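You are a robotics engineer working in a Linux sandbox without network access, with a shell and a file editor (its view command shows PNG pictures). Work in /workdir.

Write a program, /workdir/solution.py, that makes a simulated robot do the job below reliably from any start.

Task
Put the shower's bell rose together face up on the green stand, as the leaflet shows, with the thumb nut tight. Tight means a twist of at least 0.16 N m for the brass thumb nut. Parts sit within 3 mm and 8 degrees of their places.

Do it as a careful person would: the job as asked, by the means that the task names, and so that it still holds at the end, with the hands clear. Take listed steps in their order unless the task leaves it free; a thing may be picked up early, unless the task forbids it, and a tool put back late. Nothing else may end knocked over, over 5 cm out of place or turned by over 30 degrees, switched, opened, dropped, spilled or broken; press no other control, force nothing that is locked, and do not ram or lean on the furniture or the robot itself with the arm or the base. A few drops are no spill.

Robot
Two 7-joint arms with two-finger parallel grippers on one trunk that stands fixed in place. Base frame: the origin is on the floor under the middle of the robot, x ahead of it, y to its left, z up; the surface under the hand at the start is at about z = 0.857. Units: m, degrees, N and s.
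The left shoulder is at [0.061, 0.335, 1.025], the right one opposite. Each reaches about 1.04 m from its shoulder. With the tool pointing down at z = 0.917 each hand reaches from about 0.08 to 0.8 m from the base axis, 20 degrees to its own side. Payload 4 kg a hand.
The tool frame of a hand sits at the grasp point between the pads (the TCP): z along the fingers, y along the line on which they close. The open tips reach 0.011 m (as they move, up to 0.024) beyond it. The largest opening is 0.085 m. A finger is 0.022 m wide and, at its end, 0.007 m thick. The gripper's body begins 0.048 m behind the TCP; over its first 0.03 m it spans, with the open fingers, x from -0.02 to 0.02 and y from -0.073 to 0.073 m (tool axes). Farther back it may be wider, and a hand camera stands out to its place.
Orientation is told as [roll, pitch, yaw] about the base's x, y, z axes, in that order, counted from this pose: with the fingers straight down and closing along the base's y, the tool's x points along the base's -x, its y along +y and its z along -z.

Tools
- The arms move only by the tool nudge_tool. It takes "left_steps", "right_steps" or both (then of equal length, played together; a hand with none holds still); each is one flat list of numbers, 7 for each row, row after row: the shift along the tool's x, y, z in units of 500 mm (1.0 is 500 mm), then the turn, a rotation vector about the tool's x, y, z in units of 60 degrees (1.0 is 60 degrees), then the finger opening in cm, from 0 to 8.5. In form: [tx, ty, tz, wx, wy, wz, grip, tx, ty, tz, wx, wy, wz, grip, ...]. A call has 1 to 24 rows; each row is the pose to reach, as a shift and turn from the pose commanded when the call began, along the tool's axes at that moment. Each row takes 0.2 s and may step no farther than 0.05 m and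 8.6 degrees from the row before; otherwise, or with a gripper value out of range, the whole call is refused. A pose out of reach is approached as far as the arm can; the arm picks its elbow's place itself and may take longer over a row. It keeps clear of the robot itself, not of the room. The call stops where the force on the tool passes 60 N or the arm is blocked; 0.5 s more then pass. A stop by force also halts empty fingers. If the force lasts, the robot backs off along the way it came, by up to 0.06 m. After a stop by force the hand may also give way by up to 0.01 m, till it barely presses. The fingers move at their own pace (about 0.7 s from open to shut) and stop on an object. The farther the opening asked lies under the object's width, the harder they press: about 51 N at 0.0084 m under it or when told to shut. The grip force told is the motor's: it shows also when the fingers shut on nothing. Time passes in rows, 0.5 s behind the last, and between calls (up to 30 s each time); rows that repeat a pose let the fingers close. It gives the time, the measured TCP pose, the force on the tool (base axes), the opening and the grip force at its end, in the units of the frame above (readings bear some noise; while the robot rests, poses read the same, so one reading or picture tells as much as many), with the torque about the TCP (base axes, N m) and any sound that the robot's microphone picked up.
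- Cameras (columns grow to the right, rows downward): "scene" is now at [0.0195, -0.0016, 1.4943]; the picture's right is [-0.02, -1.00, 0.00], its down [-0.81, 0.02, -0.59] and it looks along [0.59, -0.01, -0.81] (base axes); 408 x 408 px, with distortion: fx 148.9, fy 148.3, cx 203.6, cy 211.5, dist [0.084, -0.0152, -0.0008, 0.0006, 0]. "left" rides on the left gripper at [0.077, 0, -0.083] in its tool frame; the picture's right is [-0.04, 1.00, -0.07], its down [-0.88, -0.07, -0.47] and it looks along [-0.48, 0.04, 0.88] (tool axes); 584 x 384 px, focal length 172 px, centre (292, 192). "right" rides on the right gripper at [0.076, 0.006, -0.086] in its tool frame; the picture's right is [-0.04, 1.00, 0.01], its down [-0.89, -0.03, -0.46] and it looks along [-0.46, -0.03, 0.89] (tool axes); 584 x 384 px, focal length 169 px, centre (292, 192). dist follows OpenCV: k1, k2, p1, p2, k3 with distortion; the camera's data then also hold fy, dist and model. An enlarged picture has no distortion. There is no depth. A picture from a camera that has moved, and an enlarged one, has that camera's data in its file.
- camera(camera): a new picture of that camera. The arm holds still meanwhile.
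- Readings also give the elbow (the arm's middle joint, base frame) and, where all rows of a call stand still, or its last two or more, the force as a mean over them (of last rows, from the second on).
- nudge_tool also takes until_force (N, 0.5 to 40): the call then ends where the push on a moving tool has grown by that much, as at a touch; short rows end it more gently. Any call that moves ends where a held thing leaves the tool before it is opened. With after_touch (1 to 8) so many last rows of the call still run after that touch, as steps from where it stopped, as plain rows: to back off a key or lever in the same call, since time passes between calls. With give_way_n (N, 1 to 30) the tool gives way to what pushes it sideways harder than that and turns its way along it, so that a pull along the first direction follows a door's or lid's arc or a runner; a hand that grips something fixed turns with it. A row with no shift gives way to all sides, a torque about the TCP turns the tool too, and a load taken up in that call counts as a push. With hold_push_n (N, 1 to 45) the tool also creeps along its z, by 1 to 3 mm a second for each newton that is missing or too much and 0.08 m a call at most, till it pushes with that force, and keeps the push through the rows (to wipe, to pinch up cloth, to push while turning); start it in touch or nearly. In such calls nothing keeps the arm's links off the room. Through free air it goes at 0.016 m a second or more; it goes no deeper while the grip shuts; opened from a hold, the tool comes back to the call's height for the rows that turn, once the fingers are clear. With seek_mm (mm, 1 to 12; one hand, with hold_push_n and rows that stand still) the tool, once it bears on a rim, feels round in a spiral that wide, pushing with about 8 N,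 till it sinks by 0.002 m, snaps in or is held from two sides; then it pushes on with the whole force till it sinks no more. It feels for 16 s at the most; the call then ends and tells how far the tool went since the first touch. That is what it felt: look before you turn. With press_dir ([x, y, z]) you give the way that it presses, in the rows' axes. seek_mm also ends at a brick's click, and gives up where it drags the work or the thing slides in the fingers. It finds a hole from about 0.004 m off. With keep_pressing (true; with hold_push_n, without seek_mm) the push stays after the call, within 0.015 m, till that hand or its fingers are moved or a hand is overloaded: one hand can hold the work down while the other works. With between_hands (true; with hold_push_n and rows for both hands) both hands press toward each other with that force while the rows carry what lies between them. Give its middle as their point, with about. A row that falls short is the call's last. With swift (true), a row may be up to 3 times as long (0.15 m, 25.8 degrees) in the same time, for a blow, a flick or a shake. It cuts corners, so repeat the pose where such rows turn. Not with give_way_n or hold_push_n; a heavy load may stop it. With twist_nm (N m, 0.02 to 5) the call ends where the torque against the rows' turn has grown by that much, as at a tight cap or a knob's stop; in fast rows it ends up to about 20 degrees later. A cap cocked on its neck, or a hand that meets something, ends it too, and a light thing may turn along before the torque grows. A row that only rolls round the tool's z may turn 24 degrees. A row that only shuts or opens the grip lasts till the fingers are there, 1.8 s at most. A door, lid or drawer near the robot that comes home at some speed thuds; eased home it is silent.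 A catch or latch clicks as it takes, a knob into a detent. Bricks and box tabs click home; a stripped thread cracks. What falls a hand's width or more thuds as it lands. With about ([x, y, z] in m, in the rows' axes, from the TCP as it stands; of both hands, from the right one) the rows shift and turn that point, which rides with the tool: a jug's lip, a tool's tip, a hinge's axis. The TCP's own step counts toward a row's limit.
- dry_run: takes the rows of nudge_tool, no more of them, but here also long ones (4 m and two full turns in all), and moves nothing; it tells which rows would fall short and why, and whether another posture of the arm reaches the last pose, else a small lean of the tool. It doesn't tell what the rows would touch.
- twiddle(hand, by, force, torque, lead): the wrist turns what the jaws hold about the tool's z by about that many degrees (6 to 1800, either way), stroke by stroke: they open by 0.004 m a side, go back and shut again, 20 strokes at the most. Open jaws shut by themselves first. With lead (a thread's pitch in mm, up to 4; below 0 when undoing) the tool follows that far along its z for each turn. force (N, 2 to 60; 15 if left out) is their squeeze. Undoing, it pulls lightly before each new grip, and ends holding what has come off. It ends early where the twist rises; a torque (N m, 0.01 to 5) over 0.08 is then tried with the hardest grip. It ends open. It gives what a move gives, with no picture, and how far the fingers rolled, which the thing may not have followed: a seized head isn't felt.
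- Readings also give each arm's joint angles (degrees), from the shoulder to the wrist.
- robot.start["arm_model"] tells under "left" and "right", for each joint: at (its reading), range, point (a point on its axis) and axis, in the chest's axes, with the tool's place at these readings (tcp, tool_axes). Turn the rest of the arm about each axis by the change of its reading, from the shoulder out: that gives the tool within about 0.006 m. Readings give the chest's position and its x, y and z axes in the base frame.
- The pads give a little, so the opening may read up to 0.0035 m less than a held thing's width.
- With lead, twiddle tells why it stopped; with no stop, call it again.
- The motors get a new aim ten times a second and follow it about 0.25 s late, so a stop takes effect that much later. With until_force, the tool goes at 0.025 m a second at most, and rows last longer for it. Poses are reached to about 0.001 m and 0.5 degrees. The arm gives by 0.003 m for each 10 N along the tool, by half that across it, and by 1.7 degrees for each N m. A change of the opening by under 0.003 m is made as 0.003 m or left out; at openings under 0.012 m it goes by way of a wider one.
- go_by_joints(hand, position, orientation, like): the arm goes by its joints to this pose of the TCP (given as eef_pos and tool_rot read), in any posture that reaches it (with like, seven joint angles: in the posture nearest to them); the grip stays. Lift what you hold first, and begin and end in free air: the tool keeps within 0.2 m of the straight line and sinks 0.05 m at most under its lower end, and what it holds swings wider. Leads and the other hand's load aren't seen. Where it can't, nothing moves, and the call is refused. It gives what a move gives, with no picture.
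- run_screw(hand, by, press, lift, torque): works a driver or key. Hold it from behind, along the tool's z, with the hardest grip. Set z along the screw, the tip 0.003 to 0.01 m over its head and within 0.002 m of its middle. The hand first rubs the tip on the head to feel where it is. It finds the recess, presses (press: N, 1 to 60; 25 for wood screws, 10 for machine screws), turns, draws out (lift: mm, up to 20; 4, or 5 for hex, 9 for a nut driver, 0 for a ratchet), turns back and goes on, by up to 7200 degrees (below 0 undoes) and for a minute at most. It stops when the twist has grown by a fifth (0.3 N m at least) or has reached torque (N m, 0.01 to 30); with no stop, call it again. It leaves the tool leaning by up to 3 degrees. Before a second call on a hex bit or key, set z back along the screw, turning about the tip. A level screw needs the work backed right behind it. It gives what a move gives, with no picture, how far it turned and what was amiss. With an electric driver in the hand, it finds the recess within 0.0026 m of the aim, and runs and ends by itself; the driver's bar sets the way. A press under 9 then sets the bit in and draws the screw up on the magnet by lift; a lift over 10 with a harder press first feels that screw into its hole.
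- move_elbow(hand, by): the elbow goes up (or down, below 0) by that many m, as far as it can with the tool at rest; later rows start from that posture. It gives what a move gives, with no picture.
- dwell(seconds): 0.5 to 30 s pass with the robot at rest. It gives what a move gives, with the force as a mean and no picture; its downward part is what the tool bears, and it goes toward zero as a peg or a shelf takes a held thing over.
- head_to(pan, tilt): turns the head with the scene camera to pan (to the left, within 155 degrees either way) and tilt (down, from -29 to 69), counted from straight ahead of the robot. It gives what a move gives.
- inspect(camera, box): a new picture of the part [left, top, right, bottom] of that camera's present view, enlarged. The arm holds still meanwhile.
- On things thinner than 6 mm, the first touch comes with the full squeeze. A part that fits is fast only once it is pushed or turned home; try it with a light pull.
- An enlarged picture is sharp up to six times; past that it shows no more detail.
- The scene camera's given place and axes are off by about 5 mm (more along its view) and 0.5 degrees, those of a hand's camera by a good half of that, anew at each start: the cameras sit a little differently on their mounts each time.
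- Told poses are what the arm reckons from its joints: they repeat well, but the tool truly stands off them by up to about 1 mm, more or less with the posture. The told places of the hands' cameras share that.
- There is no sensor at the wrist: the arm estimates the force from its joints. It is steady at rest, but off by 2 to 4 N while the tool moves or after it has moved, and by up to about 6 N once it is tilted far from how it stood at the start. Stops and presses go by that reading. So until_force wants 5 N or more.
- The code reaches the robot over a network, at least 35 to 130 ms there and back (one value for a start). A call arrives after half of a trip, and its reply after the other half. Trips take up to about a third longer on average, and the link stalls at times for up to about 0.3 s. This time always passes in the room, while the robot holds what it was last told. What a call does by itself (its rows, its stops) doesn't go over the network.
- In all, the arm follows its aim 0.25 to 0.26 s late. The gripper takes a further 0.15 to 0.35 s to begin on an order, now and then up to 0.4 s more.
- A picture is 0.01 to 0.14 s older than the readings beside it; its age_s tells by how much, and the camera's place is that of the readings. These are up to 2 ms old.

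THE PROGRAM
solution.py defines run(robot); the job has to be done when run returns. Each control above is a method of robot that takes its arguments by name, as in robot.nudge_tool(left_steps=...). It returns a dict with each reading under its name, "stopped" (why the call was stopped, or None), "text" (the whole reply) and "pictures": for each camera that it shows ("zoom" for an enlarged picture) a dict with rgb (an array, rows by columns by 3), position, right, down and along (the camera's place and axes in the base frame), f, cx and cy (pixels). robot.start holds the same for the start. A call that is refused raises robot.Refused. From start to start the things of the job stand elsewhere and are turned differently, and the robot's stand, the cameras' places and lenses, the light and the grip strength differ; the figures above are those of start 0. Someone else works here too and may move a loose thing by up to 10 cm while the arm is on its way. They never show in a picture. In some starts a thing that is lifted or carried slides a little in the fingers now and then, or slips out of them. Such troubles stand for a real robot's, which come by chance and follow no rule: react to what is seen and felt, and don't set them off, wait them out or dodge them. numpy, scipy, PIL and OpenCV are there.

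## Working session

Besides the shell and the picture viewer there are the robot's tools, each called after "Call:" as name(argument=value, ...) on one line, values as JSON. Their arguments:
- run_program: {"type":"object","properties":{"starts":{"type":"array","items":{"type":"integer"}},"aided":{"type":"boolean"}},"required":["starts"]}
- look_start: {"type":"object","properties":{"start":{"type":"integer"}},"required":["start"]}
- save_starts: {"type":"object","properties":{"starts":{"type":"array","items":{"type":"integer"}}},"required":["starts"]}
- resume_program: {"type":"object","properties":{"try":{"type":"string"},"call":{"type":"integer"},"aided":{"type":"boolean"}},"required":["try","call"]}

Start 0 reads:
t: 0.0
left_eef_pos: [0.4427, 0.1231, 1.1204]
left_tool_rot: [0.0, 0.1, 0.0]
left_force: [0.0, 0.0, 0.0]
left_torque: [0.0, 0.0, 0.0]
left_finger_gap: 0.0852
left_grip_force: 0.1
left_joint angles: [10.0, 18.9, -27.3, 72.2, 8.4, 91.0, 144.1]
left_elbow: [0.192, 0.313, 1.4239]
right_eef_pos: [0.339, -0.1646, 1.2096]
right_tool_rot: [0.0, -0.1, -0.1]
right_force: [0.0, 0.0, 0.0]
right_torque: [0.0, 0.0, 0.0]
right_finger_gap: 0.0852
right_grip_force: 0.0
right_joint angles: [30.3, 2.5, -0.2, 73.9, 0.1, 103.5, 149.4]
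right_elbow: [0.079, -0.3251, 1.4449]
chest position: [-0.0002, -0.0, 1.0249]
chest axes: [[1.0, -0.0001, 0.0], [0.0001, 1.0, 0.0], [0.0, 0.0, 1.0]]
head pan, tilt: [-1.2, 53.7]
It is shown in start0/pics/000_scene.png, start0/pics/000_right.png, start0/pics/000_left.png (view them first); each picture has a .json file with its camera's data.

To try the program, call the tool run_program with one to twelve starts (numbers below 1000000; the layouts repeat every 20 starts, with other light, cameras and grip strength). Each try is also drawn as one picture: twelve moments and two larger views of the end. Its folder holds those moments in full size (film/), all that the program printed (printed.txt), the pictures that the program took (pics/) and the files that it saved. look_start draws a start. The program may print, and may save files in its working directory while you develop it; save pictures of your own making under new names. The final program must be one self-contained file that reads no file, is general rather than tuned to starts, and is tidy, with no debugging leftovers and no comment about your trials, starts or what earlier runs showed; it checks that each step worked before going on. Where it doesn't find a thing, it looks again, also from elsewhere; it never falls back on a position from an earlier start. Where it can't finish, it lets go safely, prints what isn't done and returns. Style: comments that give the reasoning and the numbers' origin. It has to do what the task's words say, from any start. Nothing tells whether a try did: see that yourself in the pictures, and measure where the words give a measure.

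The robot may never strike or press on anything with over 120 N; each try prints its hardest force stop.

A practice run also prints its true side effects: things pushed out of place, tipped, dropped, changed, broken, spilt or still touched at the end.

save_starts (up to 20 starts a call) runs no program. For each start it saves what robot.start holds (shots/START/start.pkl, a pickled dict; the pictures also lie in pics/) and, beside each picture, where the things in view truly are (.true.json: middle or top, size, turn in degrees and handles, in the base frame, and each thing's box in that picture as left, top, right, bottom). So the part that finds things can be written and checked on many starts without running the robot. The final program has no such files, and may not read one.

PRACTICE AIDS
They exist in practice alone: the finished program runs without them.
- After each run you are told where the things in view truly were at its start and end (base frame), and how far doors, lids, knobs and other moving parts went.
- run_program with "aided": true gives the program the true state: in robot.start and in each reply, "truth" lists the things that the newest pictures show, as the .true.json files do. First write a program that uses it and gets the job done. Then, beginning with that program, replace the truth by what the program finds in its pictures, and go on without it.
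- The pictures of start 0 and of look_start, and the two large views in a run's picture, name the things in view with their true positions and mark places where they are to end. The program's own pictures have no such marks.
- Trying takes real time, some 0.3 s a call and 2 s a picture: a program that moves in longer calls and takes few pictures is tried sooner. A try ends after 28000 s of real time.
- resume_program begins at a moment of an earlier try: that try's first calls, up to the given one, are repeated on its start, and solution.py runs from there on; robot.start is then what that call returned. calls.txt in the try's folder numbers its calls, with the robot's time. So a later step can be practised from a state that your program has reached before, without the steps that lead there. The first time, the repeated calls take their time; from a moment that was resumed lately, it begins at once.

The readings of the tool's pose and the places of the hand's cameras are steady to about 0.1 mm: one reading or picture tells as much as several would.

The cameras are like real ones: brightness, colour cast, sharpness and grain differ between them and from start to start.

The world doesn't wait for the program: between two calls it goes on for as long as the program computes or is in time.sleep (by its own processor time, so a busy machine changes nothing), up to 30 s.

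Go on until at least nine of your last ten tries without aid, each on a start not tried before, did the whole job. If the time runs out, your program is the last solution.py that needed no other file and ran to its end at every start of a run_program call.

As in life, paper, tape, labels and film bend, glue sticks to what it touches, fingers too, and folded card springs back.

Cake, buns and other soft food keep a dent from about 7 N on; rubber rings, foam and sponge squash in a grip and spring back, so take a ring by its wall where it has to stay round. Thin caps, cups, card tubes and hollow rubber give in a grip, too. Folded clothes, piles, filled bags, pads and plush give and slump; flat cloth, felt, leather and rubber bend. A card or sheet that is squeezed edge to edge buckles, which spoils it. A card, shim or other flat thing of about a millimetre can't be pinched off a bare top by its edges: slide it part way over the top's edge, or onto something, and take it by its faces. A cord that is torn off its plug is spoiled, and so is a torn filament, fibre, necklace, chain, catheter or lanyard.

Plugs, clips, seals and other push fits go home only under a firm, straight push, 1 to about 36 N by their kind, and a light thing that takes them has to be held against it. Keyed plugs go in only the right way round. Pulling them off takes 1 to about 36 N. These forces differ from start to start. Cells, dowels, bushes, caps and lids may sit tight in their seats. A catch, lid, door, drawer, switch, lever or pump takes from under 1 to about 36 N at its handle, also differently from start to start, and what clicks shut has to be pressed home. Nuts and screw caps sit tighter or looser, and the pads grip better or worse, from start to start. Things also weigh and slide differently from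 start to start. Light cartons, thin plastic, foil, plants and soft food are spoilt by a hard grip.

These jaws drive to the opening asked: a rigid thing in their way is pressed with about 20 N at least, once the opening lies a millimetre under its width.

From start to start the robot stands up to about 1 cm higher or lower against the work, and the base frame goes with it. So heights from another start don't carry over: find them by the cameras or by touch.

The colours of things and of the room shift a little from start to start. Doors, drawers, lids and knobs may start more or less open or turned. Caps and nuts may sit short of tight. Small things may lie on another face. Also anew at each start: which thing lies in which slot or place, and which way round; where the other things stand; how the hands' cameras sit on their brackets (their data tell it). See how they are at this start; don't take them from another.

```bash
cd /workdir; ls -laR . | head -50; cat start0/pics/*.json; nproc; python3 -c "import cv2, scipy, numpy; print(cv2.__version__, scipy.__version__, numpy.__version__)"
```

```text
.:
total 16
drwxr-xr-x  4 agent agent 4096 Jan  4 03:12 .
drwxr-xr-x 22 root  root  4096 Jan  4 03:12 ..
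drwxr-xr-x  2 agent agent 4096 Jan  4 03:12 pics
drwxr-xr-x  3 agent agent 4096 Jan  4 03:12 start0

./pics:
total 8
drwxr-xr-x 2 agent agent 4096 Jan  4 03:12 .
drwxr-xr-x 4 agent agent 4096 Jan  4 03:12 ..

./start0:
total 12
drwxr-xr-x 3 agent agent 4096 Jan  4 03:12 .
drwxr-xr-x 4 agent agent 4096 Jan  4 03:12 ..
drwxr-xr-x 2 agent agent 4096 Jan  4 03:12 pics

./start0/pics:
total 976
drwxr-xr-x 2 agent agent   4096 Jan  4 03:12 .
drwxr-xr-x 3 agent agent   4096 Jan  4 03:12 ..
-rw-r--r-- 1 agent agent    197 Jan  1  1970 000_left.json
-rw-r--r-- 1 agent agent 319486 Jan  1  1970 000_left.png
-rw-r--r-- 1 agent agent    199 Jan  1  1970 000_right.json
-rw-r--r-- 1 agent agent 356604 Jan  1  1970 000_right.png
-rw-r--r-- 1 agent agent    278 Jan  1  1970 000_scene.json
-rw-r--r-- 1 agent agent 297045 Jan  1  1970 000_scene.png
{"position": [0.3648, 0.1228, 1.2039], "right": [0.0401, 0.9968, 0.0689], "down": [0.8802, -0.068, 0.4699], "along": [0.4731, 0.0418, -0.8801], "f": 171.6, "cx": 292.0, "cy": 192.0, "age_s": 0.108}{"position": [0.2628, -0.1576, 1.295], "right": [0.0406, 0.9991, -0.0122], "down": [0.8884, -0.0305, 0.458], "along": [0.4572, -0.0295, -0.8889], "f": 169.2, "cx": 292.0, "cy": 192.0, "age_s": 0.102}{"position": [0.0195, -0.0016, 1.4943], "right": [-0.0209, -0.9998, 0.0], "down": [-0.8055, 0.0168, -0.5924], "along": [0.5923, -0.0124, -0.8057], "f": 148.9, "cx": 203.6, "cy": 211.5, "fy": 148.3, "dist": [0.084, -0.0152, -0.0008, 0.0006, 0], "model": "radial", "age_s": 0.108}2
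4.12.0 1.16.1 2.3.5
```

View /workdir/start0/pics/000_scene.png

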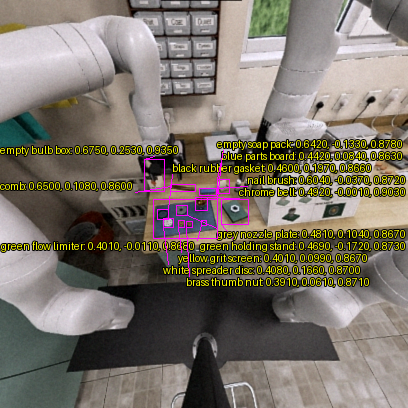

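View /workdir/start0/pics/000_right.png

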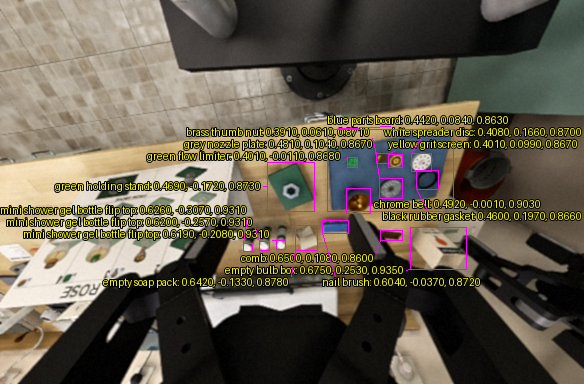

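View /workdir/start0/pics/000_left.png

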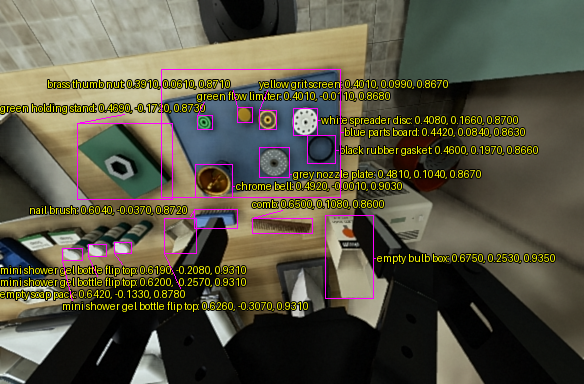

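Call:
save_starts(starts=[0,1,2,3,4,5,6,7,8,9,10,11,12,13,14,15,16,17,18,19])

```text
shots/0: start.pkl, pics/000_scene.true.json, pics/000_right.true.json, pics/000_left.true.json
shots/1: start.pkl, pics/000_scene.true.json, pics/000_right.true.json, pics/000_left.true.json
shots/2: start.pkl, pics/000_scene.true.json, pics/000_right.true.json, pics/000_left.true.json
shots/3: start.pkl, pics/000_scene.true.json, pics/000_right.true.json, pics/000_left.true.json
shots/4: start.pkl, pics/000_scene.true.json, pics/000_right.true.json, pics/000_left.true.json
shots/5: start.pkl, pics/000_scene.true.json, pics/000_right.true.json, pics/000_left.true.json
shots/6: start.pkl, pics/000_scene.true.json, pics/000_right.true.json, pics/000_left.true.json
shots/7: start.pkl, pics/000_scene.true.json, pics/000_right.true.json, pics/000_left.true.json
shots/8: start.pkl, pics/000_scene.true.json, pics/000_right.true.json, pics/000_left.true.json
shots/9: start.pkl, pics/000_scene.true.json, pics/000_right.true.json, pics/000_left.true.json
shots/10: start.pkl, pics/000_scene.true.json, pics/000_right.true.json, pics/000_left.true.json
shots/11: start.pkl, pics/000_scene.true.json, pics/000_right.true.json, pics/000_left.true.json
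shots/12: start.pkl, pics/000_scene.true.json, pics/000_right.true.json, pics/000_left.true.json
shots/13: start.pkl, pics/000_scene.true.json, pics/000_right.true.json, pics/000_left.true.json
shots/14: start.pkl, pics/000_scene.true.json, pics/000_right.true.json, pics/000_left.true.json
shots/15: start.pkl, pics/000_scene.true.json, pics/000_right.true.json, pics/000_left.true.json
shots/16: start.pkl, pics/000_scene.true.json, pics/000_right.true.json, pics/000_left.true.json
shots/17: start.pkl, pics/000_scene.true.json, pics/000_right.true.json, pics/000_left.true.json
shots/18: start.pkl, pics/000_scene.true.json, pics/000_right.true.json, pics/000_left.true.json
shots/19: start.pkl, pics/000_scene.true.json, pics/000_right.true.json, pics/000_left.true.json
```

```bash
cd /workdir; cat > solution.py <<'EOF'
import numpy as np
from PIL import Image
def run(robot):
    print({k:v for k,v in robot.start.items() if k!='pictures'})
    r=robot.inspect(camera='right', box=[0,130,260,330])
    print(r['text']); print(r.keys()); print({k:v for k,v in r['pictures']['zoom'].items() if k!='rgb'}, r['pictures']['zoom']['rgb'].shape)
    r=robot.inspect(camera='scene', box=[250,160,360,250])
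    r=robot.inspect(camera='left', box=[170,80,350,200])
    r=robot.inspect(camera='left', box=[70,115,180,205])
    r=robot.inspect(camera='left', box=[190,155,240,205])
    r=robot.inspect(camera='left', box=[190,95,285,145])
    r=robot.inspect(camera='left', box=[250,100,345,185])
    r=robot.inspect(camera='scene', box=[145,180,255,250])
EOF
```

```text
(no output)
```

Call:
run_program(starts=[0], aided=true)

```text
start 0: the program ran to its end; ended at 1 s after 8 calls; force stops 0; side effects: none; picture: runs/002_start0/film.png
truly, at the start (base frame, m): green holding stand middle [0.469, -0.172, 0.873], turned -157.0 degrees; chrome bell middle [0.492, -0.001, 0.903], turned 131.0 degrees; green flow limiter middle [0.401, -0.011, 0.868], turned -156.0 degrees; yellow grit screen middle [0.401, 0.099, 0.867], turned 52.0 degrees; white spreader disc middle [0.408, 0.166, 0.87], turned -47.0 degrees; black rubber gasket middle [0.46, 0.197, 0.866], turned 100.0 degrees; grey nozzle plate middle [0.481, 0.104, 0.867], turned 40.0 degrees; brass thumb nut middle [0.391, 0.061, 0.871], turned 31.0 degrees; blue parts board middle [0.442, 0.084, 0.863], turned -83.0 degrees; comb middle [0.65, 0.108, 0.86], turned -102.0 degrees; empty bulb box middle [0.675, 0.253, 0.935], turned -94.0 degrees; nail brush middle [0.604, -0.037, 0.872], turned 90.0 degrees; mini shower gel bottle flip top middle [0.619, -0.208, 0.931], turned to -0.0 degrees (shut 0.0, open 150.0); mini shower gel bottle flip top middle [0.62, -0.257, 0.931], turned to -0.0 degrees (shut 0.0, open 150.0); empty soap pack middle [0.642, -0.133, 0.878], turned -65.0 degrees; mini shower gel bottle flip top middle [0.626, -0.307, 0.931], turned to -0.0 degrees (shut 0.0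, open 150.0)
truly, at the end (base frame, m): green holding stand middle [0.469, -0.172, 0.873], turned -157.0 degrees; chrome bell middle [0.492, -0.001, 0.903], turned 131.0 degrees; green flow limiter middle [0.401, -0.011, 0.868], turned -156.0 degrees; yellow grit screen middle [0.401, 0.099, 0.867], turned 52.0 degrees; white spreader disc middle [0.408, 0.166, 0.87], turned -47.0 degrees; black rubber gasket middle [0.46, 0.197, 0.866], turned 100.0 degrees; grey nozzle plate middle [0.481, 0.104, 0.867], turned 40.0 degrees; brass thumb nut middle [0.391, 0.061, 0.871], turned 31.0 degrees; blue parts board middle [0.442, 0.084, 0.863], turned -83.0 degrees; comb middle [0.65, 0.108, 0.86], turned -102.0 degrees; empty bulb box middle [0.675, 0.253, 0.935], turned -94.0 degrees; nail brush middle [0.604, -0.037, 0.872], turned 90.0 degrees; mini shower gel bottle flip top middle [0.619, -0.208, 0.931], turned to -0.0 degrees (shut 0.0, open 150.0); mini shower gel bottle flip top middle [0.62, -0.257, 0.931], turned to -0.0 degrees (shut 0.0, open 150.0); empty soap pack middle [0.642, -0.133, 0.878], turned -65.0 degrees; mini shower gel bottle flip top middle [0.626, -0.307, 0.931], turned to -0.0 degrees (shut 0.0, open 150.0)
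truly, parts that move: mini shower gel bottle flip top turns from 0 (shut) to 150 (open) degrees: -0 at the start, -0 to -0 on the way, -0 at the end; mini shower gel bottle flip top turns from 0 (shut) to 150 (open) degrees: -0 at the start, -0 to -0 on the way, -0 at the end; mini shower gel bottle flip top turns from 0 (shut) to 150 (open) degrees: -0 at the start, -0 to -0 on the way, -0 at the end
07, 0.927], 'now': -0.0, 'shut_open': [0.0, 150.0]}, {'name': 'mini shower gel bottle flip top', 'centre': [0.62, -0.257, 0.931], 'moves': 'turns', 'axis': [-0.08, 1.0, 0.0], 'pivot': [0.634, -0.256, 0.927], 'now': -0.0, 'shut_open': [0.0, 150.0]}, {'name': 'empty soap pack', 'centre': [0.642, -0.133, 0.878], 'size': [0.055, 0.048, 0.043], 'yaw': -65.0, 'tilt': 0, 'foot_top_z': [0.857, 0.9]}, {'name': 'mini shower gel bottle flip top', 'centre': [0.626, -0.307, 0.931], 'moves': 'turns', 'axis': [-0.08, 1.0, 0.0], 'pivot': [0.64, -0.306, 0.927], 'now': -0.0, 'shut_open': [0.0, 150.0]}], 'arm_model': {'left': {'at': [9.99, 18.87, -27.29, 72.18, 8.44, 90.99, 144.1], 'range': [[-175.0, 175.0], [-126.0, 126.0], [-175.0, 175.0], [2.0, 145.0], [-175.0, 175.0], [-117.0, 117.0], [-175.0, 175.0]], 'point': [[0.06, 0.33, -0.1284], [0.0609, 0.3353, 0.0], [0.1291, 0.3298, 0.1991], [0.1924, 0.3129, 0.3991], [0.3576, 0.1857, 0.4033], [0.4433, 0.1235, 0.405], [0.4428, 0.1232, 0.2376]], 'axis': [[0.0, 0.0, -1.0], [0.1734, 0.9848, 0.0], [0.3186, -0.0561, 0.9462], [0.5814, 0.8, -0.1483], [0.8103, -0.5859, 0.0159], [0.586, 0.8103, -0.0017], [-0.002, -0.0006, -1.0]], 'slides': [False, False, False, False, False, False, False], 'tcp': [0.4426, 0.1231, 0.0955], 'tool_axes': [[-1.0, -0.0005, 0.002], [-0.0005, 1.0, -0.0006], [-0.002, -0.0006, -1.0]]}, 'right': {'at': [30.27, 2.52, -0.24, 73.86, 0.06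, 103.51, 149.45], 'range': [[-175.0, 175.0], [-126.0, 126.0], [-175.0, 175.0], [2.0, 145.0], [-175.0, 175.0], [-117.0, 117.0], [-175.0, 175.0]], 'point': [[0.06, -0.33, -0.1284], [0.0627, -0.3346, 0.0], [0.0739, -0.3355, 0.2102], [0.0787, -0.3253, 0.4204], [0.25, -0.217, 0.4694], [0.3386, -0.1645, 0.4944], [0.3388, -0.1644, 0.3269]], 'axis': [[0.0, 0.0, 1.0], [-0.5041, 0.8636, 0.0], [-0.038, -0.0222, -0.999], [-0.5078, 0.8615, 0.0002], [-0.8373, -0.4935, -0.2354], [-0.5076, 0.8616, -0.0009], [-0.002, -0.0002, 1.0]], 'slides': [False, False, False, False, False, False, False], 'tcp': [0.3391, -0.1643, 0.1849], 'tool_axes': [[-1.0, 0.0008, -0.002], [0.0008, 1.0, 0.0002], [0.002, 0.0002, -1.0]]}}}
1.92 times; it has an f, cx and cy of its own
dict_keys(['stopped', 'text', '1.92 times; it has an f, cx and cy of its own', 'truth', 'pictures'])
{'position': array([ 0.2628, -0.1576,  1.295 ]), 'right': array([ 0.0404,  0.9991, -0.0119]), 'down': array([ 0.8885, -0.0305,  0.4578]), 'along': array([ 0.4571, -0.0291, -0.889 ]), 'f': 324.9, 'cx': 560.6, 'cy': 119.0, 'age_s': 0.119} (384, 584, 3)
```

```bash
cd /workdir; ls -R runs/002_start0 | head -60; cat runs/002_start0/printed.txt | head -c 5000; cat shots/0/pics/000_left.true.json
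```

```text
runs/002_start0:
calls.txt
film
film.png
pics
printed.txt
solution.py

runs/002_start0/film:
00_0s.png
01_0s.png
02_0s.png
03_0s.png
04_0s.png
05_0s.png
06_1s.png
07_1s.png
08_1s.png
09_1s.png
10_1s.png
11_1s.png

runs/002_start0/pics:
000_left.json
000_left.png
000_right.json
000_right.png
000_scene.json
000_scene.png
001_zoom.json
001_zoom.png
002_zoom.json
002_zoom.png
003_zoom.json
003_zoom.png
004_zoom.json
004_zoom.png
005_zoom.json
005_zoom.png
006_zoom.json
006_zoom.png
007_zoom.json
007_zoom.png
008_zoom.json
008_zoom.png
{'stopped': None, 'text': 't: 0.0\nleft_eef_pos: [0.4427, 0.1231, 1.1204]\nleft_tool_rot: [0.0, 0.1, 0.0]\nleft_force: [0.0, 0.0, 0.0]\nleft_torque: [0.0, 0.0, 0.0]\nleft_finger_gap: 0.0852\nleft_grip_force: 0.1\nleft_joint angles: [10.0, 18.9, -27.3, 72.2, 8.4, 91.0, 144.1]\nleft_elbow: [0.192, 0.313, 1.4239]\nright_eef_pos: [0.339, -0.1646, 1.2096]\nright_tool_rot: [0.0, -0.1, -0.1]\nright_force: [0.0, 0.0, 0.0]\nright_torque: [0.0, 0.0, 0.0]\nright_finger_gap: 0.0852\nright_grip_force: 0.0\nright_joint angles: [30.3, 2.5, -0.2, 73.9, 0.1, 103.5, 149.4]\nright_elbow: [0.079, -0.3251, 1.4449]\nchest position: [-0.0002, -0.0, 1.0249]\nchest axes: [[1.0, -0.0001, 0.0], [0.0001, 1.0, 0.0], [0.0, 0.0, 1.0]]\nhead pan, tilt: [-1.2, 53.7]', 't': 0.0, 'left_eef_pos': [0.4427, 0.1231, 1.1204], 'left_tool_rot': [0.0, 0.1, 0.0], 'left_force': [0.0, 0.0, 0.0], 'left_torque': [0.0, 0.0, 0.0], 'left_finger_gap': 0.0852, 'left_grip_force': 0.1, 'left_joint angles': [10.0, 18.9, -27.3, 72.2, 8.4, 91.0, 144.1], 'left_elbow': [0.192, 0.313, 1.4239], 'right_eef_pos': [0.339, -0.1646, 1.2096], 'right_tool_rot': [0.0, -0.1, -0.1], 'right_force': [0.0, 0.0, 0.0], 'right_torque': [0.0, 0.0, 0.0], 'right_finger_gap': 0.0852, 'right_grip_force': 0.0, 'right_joint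 angles': [30.3, 2.5, -0.2, 73.9, 0.1, 103.5, 149.4], 'right_elbow': [0.079, -0.3251, 1.4449], 'chest position': [-0.0002, -0.0, 1.0249], 'chest axes': [[1.0, -0.0001, 0.0], [0.0001, 1.0, 0.0], [0.0, 0.0, 1.0]], 'head pan, tilt': [-1.2, 53.7], 'truth': [{'name': 'green holding stand', 'centre': [0.469, -0.172, 0.873], 'size': [0.12, 0.09, 0.032], 'yaw': -157.0, 'tilt': 0, 'foot_top_z': [0.857, 0.889]}, {'name': 'chrome bell', 'centre': [0.492, -0.001, 0.903], 'size': [0.058, 0.058, 0.08], 'yaw': 131.0, 'tilt': 0, 'foot_top_z': [0.863, 0.943]}, {'name': 'green flow limiter', 'centre': [0.401, -0.011, 0.868], 'size': [0.02, 0.02, 0.01], 'yaw': -156.0, 'tilt': 0, 'foot_top_z': [0.863, 0.873]}, {'name': 'yellow grit screen', 'centre': [0.401, 0.099, 0.867], 'size': [0.029, 0.029, 0.009], 'yaw': 52.0, 'tilt': 0, 'foot_top_z': [0.863, 0.872]}, {'name': 'white spreader disc', 'centre': [0.408, 0.166, 0.87], 'size': [0.042, 0.042, 0.015], 'yaw': -47.0, 'tilt': 0, 'foot_top_z': [0.863, 0.878]}, {'name': 'black rubber gasket', 'centre': [0.46, 0.197, 0.866], 'size': [0.053, 0.053, 0.007], 'yaw': 100.0, 'tilt': 0, 'foot_top_z': [0.863, 0.87]}, {'name': 'grey nozzle plate', 'centre': [0.481, 0.104, 0.867], 'size': [0.058, 0.058, 0.009], 'yaw': 40.0, 'tilt': 0, 'foot_top_z': [0.863, 0.872]}, {'name': 'brass thumb nut', 'centre': [0.391, 0.061, 0.871], 'size': [0.024, 0.024, 0.016], 'yaw': 31.0, 'tilt': 0, 'foot_top_z': [0.863, 0.878]}, {'name': 'blue parts board', 'centre': [0.442, 0.084, 0.863], 'size': [0.3, 0.19, 0.012], 'yaw': -83.0, 'tilt': 0, 'foot_top_z': [0.857, 0.869]}, {'name': 'comb', 'centre': [0.65, 0.108, 0.86], 'size': [0.15, 0.03, 0.006], 'yaw': -102.0, 'tilt': 180, 'foot_top_z': [0.857, 0.863]}, {'name': 'empty bulb box', 'centre': [0.675, 0.253, 0.935], 'size': [0.062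, 0.082, 0.156], 'yaw': -94.0, 'tilt': 0, 'foot_top_z': [0.857, 1.013]}, {'name': 'nail brush', 'centre': [0.604, -0.037, 0.872], 'size': [0.09, 0.032, 0.03], 'yaw': 90.0, 'tilt': 0, 'foot_top_z': [0.857, 0.887]}, {'name': 'mini shower gel bottle flip top', 'centre': [0.619, -0.208, 0.931], 'moves': 'turns', 'axis': [-0.08, 1.0, 0.0], 'pivot': [0.632, -0.207, 0.927], 'now': -0.0, 'shut_open': [0.0, 150.0]}, {'name': 'mini shower gel bottle flip top', 'centre': [0.62, -0.257, 0.931], 'moves': 'turns', 'axis': [-0.08, 1.0, 0.0], 'pivot': [0.634, -0.256, 0.927], 'now': -0.0, 'shut_open': [0.0, 150.0]}, {'name': 'empty soap pack', 'centre': [0.642, -0.133, 0.878], 'size': [0.055, 0.048, 0.043], 'yaw': -65.0, 'tilt': 0, 'foot_top_z': [0.857, 0.9]}, {'name': 'mini shower gel bottle flip top', 'centre': [0.626, -0.307, 0.931], 'moves': 'turns', 'axis': [-0.08, 1.0, 0.0], 'pivot': [0.64, -0.306, 0.927], 'now': -0.0, 'shut_open': [0.0, 150.0]}], 'arm_model': {'left': {'at': [9.99, 18.87, -27.29, 72.18, 8.44, 90.99, 144.1], 'range': [[-175.0, 175.0], [-126.0, 126.0], [-175.0, 175.0], [2.0, 145.0], [-175.0, 175.0], [-117.0, 117.0], [-175.0, 175.0]], 'point': [[0.06, 0.33, -0.1284], [0.0609, 0.3353, 0.0], [0.1291, 0.3298, 0.1991], [0.1924, 0.3129, 0.3991], [0.3576, 0.1857, 0.4033], [0.4433, 0.1235, 0.405], [0.4428, 0.1232, 0.2376]], 'axis': [[0.0, 0.0, -1.0], [0.1734, 0.9848, 0.0], [0.3186, -0.0561, 0.9462], [0.5814, 0.8, -0.1483], [0.8103, -0.5859, 0.0159], [0.586, 0.8103, -0.0017], [-0.002, -0.0006, -1.0]], 'slides': [False, False, False, False, False, False, False], 'tcp': [0.4426, 0.1231, 0.0955], 'tool_axes': [[-1.0, -0.0005, 0.002], [-0.0005, 1.0, -0.0006], [-0.002, -0.0006, -1.0]]}, 'right': {'at': [30.27, 2.52, -0.24, 73.86, 0.06, 103.51, 149.45], 'range': [[-175.0, 175.0],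 [-126.0, 126.0], [-175.0, 175.0], [2.0, 145.0], [-175.0, 175.0], [-117.0, 117.0], [-175.0, 175.0]], 'point': [[0.06, -0.33, -0.1284], [0{"time_s": 0.0, "things": [{"name": "green holding stand", "centre": [0.469, -0.172, 0.873], "size": [0.12, 0.09, 0.032], "yaw": -157.0, "tilt": 0, "foot_top_z": [0.857, 0.889], "box": [77, 123, 172, 199]}, {"name": "chrome bell", "centre": [0.492, -0.001, 0.903], "size": [0.058, 0.058, 0.08], "yaw": 131.0, "tilt": 0, "foot_top_z": [0.863, 0.943], "box": [195, 164, 232, 197]}, {"name": "green flow limiter", "centre": [0.401, -0.011, 0.868], "size": [0.02, 0.02, 0.01], "yaw": -156.0, "tilt": 0, "foot_top_z": [0.863, 0.873], "box": [197, 115, 212, 129]}, {"name": "yellow grit screen", "centre": [0.401, 0.099, 0.867], "size": [0.029, 0.029, 0.009], "yaw": 52.0, "tilt": 0, "foot_top_z": [0.863, 0.872], "box": [259, 110, 276, 129]}, {"name": "white spreader disc", "centre": [0.408, 0.166, 0.87], "size": [0.042, 0.042, 0.015], "yaw": -47.0, "tilt": 0, "foot_top_z": [0.863, 0.878], "box": [293, 108, 317, 135]}, {"name": "black rubber gasket", "centre": [0.46, 0.197, 0.866], "size": [0.053, 0.053, 0.007], "yaw": 100.0, "tilt": 0, "foot_top_z": [0.863, 0.87], "box": [307, 135, 335, 163]}, {"name": "grey nozzle plate", "centre": [0.481, 0.104, 0.867], "size": [0.058, 0.058, 0.009], "yaw": 40.0, "tilt": 0, "foot_top_z": [0.863, 0.872], "box": [259, 147, 289, 177]}, {"name": "brass thumb nut", "centre": [0.391, 0.061, 0.871], "size": [0.024, 0.024, 0.016], "yaw": 31.0, "tilt": 0, "foot_top_z": [0.863, 0.878], "box": [237, 107, 252, 122]}, {"name": "blue parts board", "centre": [0.442, 0.084, 0.863], "size": [0.3, 0.19, 0.012], "yaw": -83.0, "tilt": 0, "foot_top_z": [0.857, 0.869], "box": [161, 69, 340, 197]}, {"name": "comb", "centre": [0.65, 0.108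, 0.86], "size": [0.15, 0.03, 0.006], "yaw": -102.0, "tilt": 180, "foot_top_z": [0.857, 0.863], "box": [252, 218, 312, 233]}, {"name": "empty bulb box", "centre": [0.675, 0.253, 0.935], "size": [0.062, 0.082, 0.156], "yaw": -94.0, "tilt": 0, "foot_top_z": [0.857, 1.013], "box": [325, 215, 373, 298]}, {"name": "nail brush", "centre": [0.604, -0.037, 0.872], "size": [0.09, 0.032, 0.03], "yaw": 90.0, "tilt": 0, "foot_top_z": [0.857, 0.887], "box": [194, 209, 237, 228]}, {"name": "mini shower gel bottle flip top", "centre": [0.619, -0.208, 0.931], "moves": "turns", "axis": [-0.08, 1.0, 0.0], "pivot": [0.632, -0.207, 0.927], "now": -0.0, "shut_open": [0.0, 150.0], "box": [114, 242, 131, 253]}, {"name": "mini shower gel bottle flip top", "centre": [0.62, -0.257, 0.931], "moves": "turns", "axis": [-0.08, 1.0, 0.0], "pivot": [0.634, -0.256, 0.927], "now": -0.0, "shut_open": [0.0, 150.0], "box": [88, 244, 106, 256]}, {"name": "empty soap pack", "centre": [0.642, -0.133, 0.878], "size": [0.055, 0.048, 0.043], "yaw": -65.0, "tilt": 0, "foot_top_z": [0.857, 0.9], "box": [164, 218, 196, 253]}, {"name": "mini shower gel bottle flip top", "centre": [0.626, -0.307, 0.931], "moves": "turns", "axis": [-0.08, 1.0, 0.0], "pivot": [0.64, -0.306, 0.927], "now": -0.0, "shut_open": [0.0, 150.0], "box": [62, 248, 82, 260]}]}
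```

View /workdir/runs/002_start0/film.png

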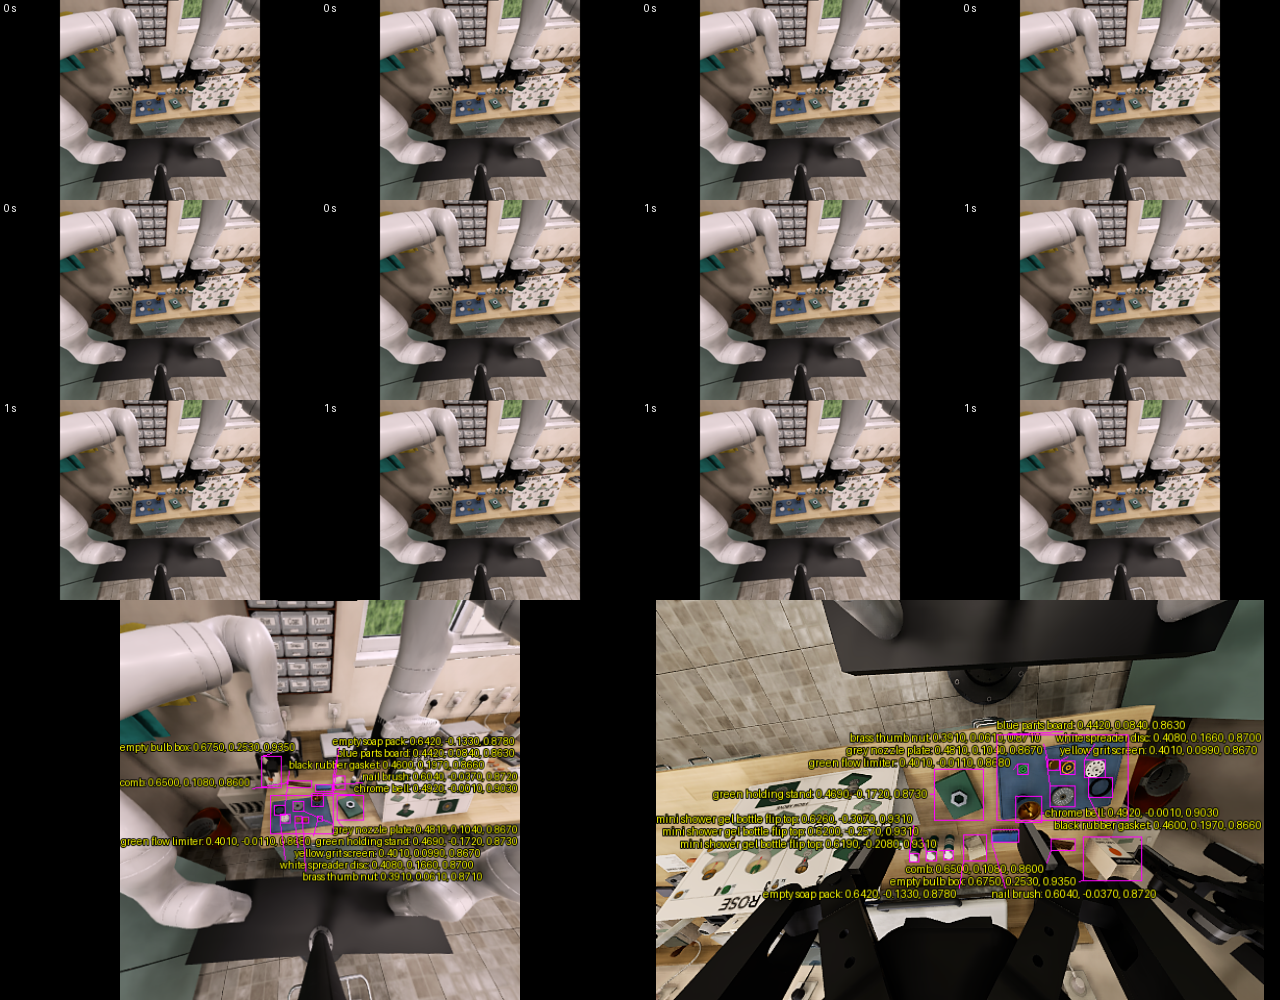

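```bash
cd /workdir; cat > mont.py <<'EOF'
import sys
from PIL import Image, ImageDraw
def mont(files, out, cols=3, scale=1.0, label=True):
    ims=[Image.open(f).convert('RGB') for f in files]
    ims=[i.resize((int(i.width*scale),int(i.height*scale)),Image.LANCZOS) for i in ims]
    w=max(i.width for i in ims); h=max(i.height for i in ims)
    rows=(len(ims)+cols-1)//cols
    M=Image.new('RGB',(w*cols,h*rows))
    for k,i in enumerate(ims):
        M.paste(i,((k%cols)*w,(k//cols)*h))
        if label: ImageDraw.Draw(M).text(((k%cols)*w+3,(k//cols)*h+3),'/'.join(files[k].split('/')[-3:]),fill=(255,255,0))
    M.save(out)
if __name__=='__main__':
    mont(sys.argv[4:],sys.argv[1],int(sys.argv[2]),float(sys.argv[3]))
EOF
python3 mont.py /tmp/m.png 3 1 runs/002_start0/pics/00[1-8]_zoom.png
```

```text
(no output)
```

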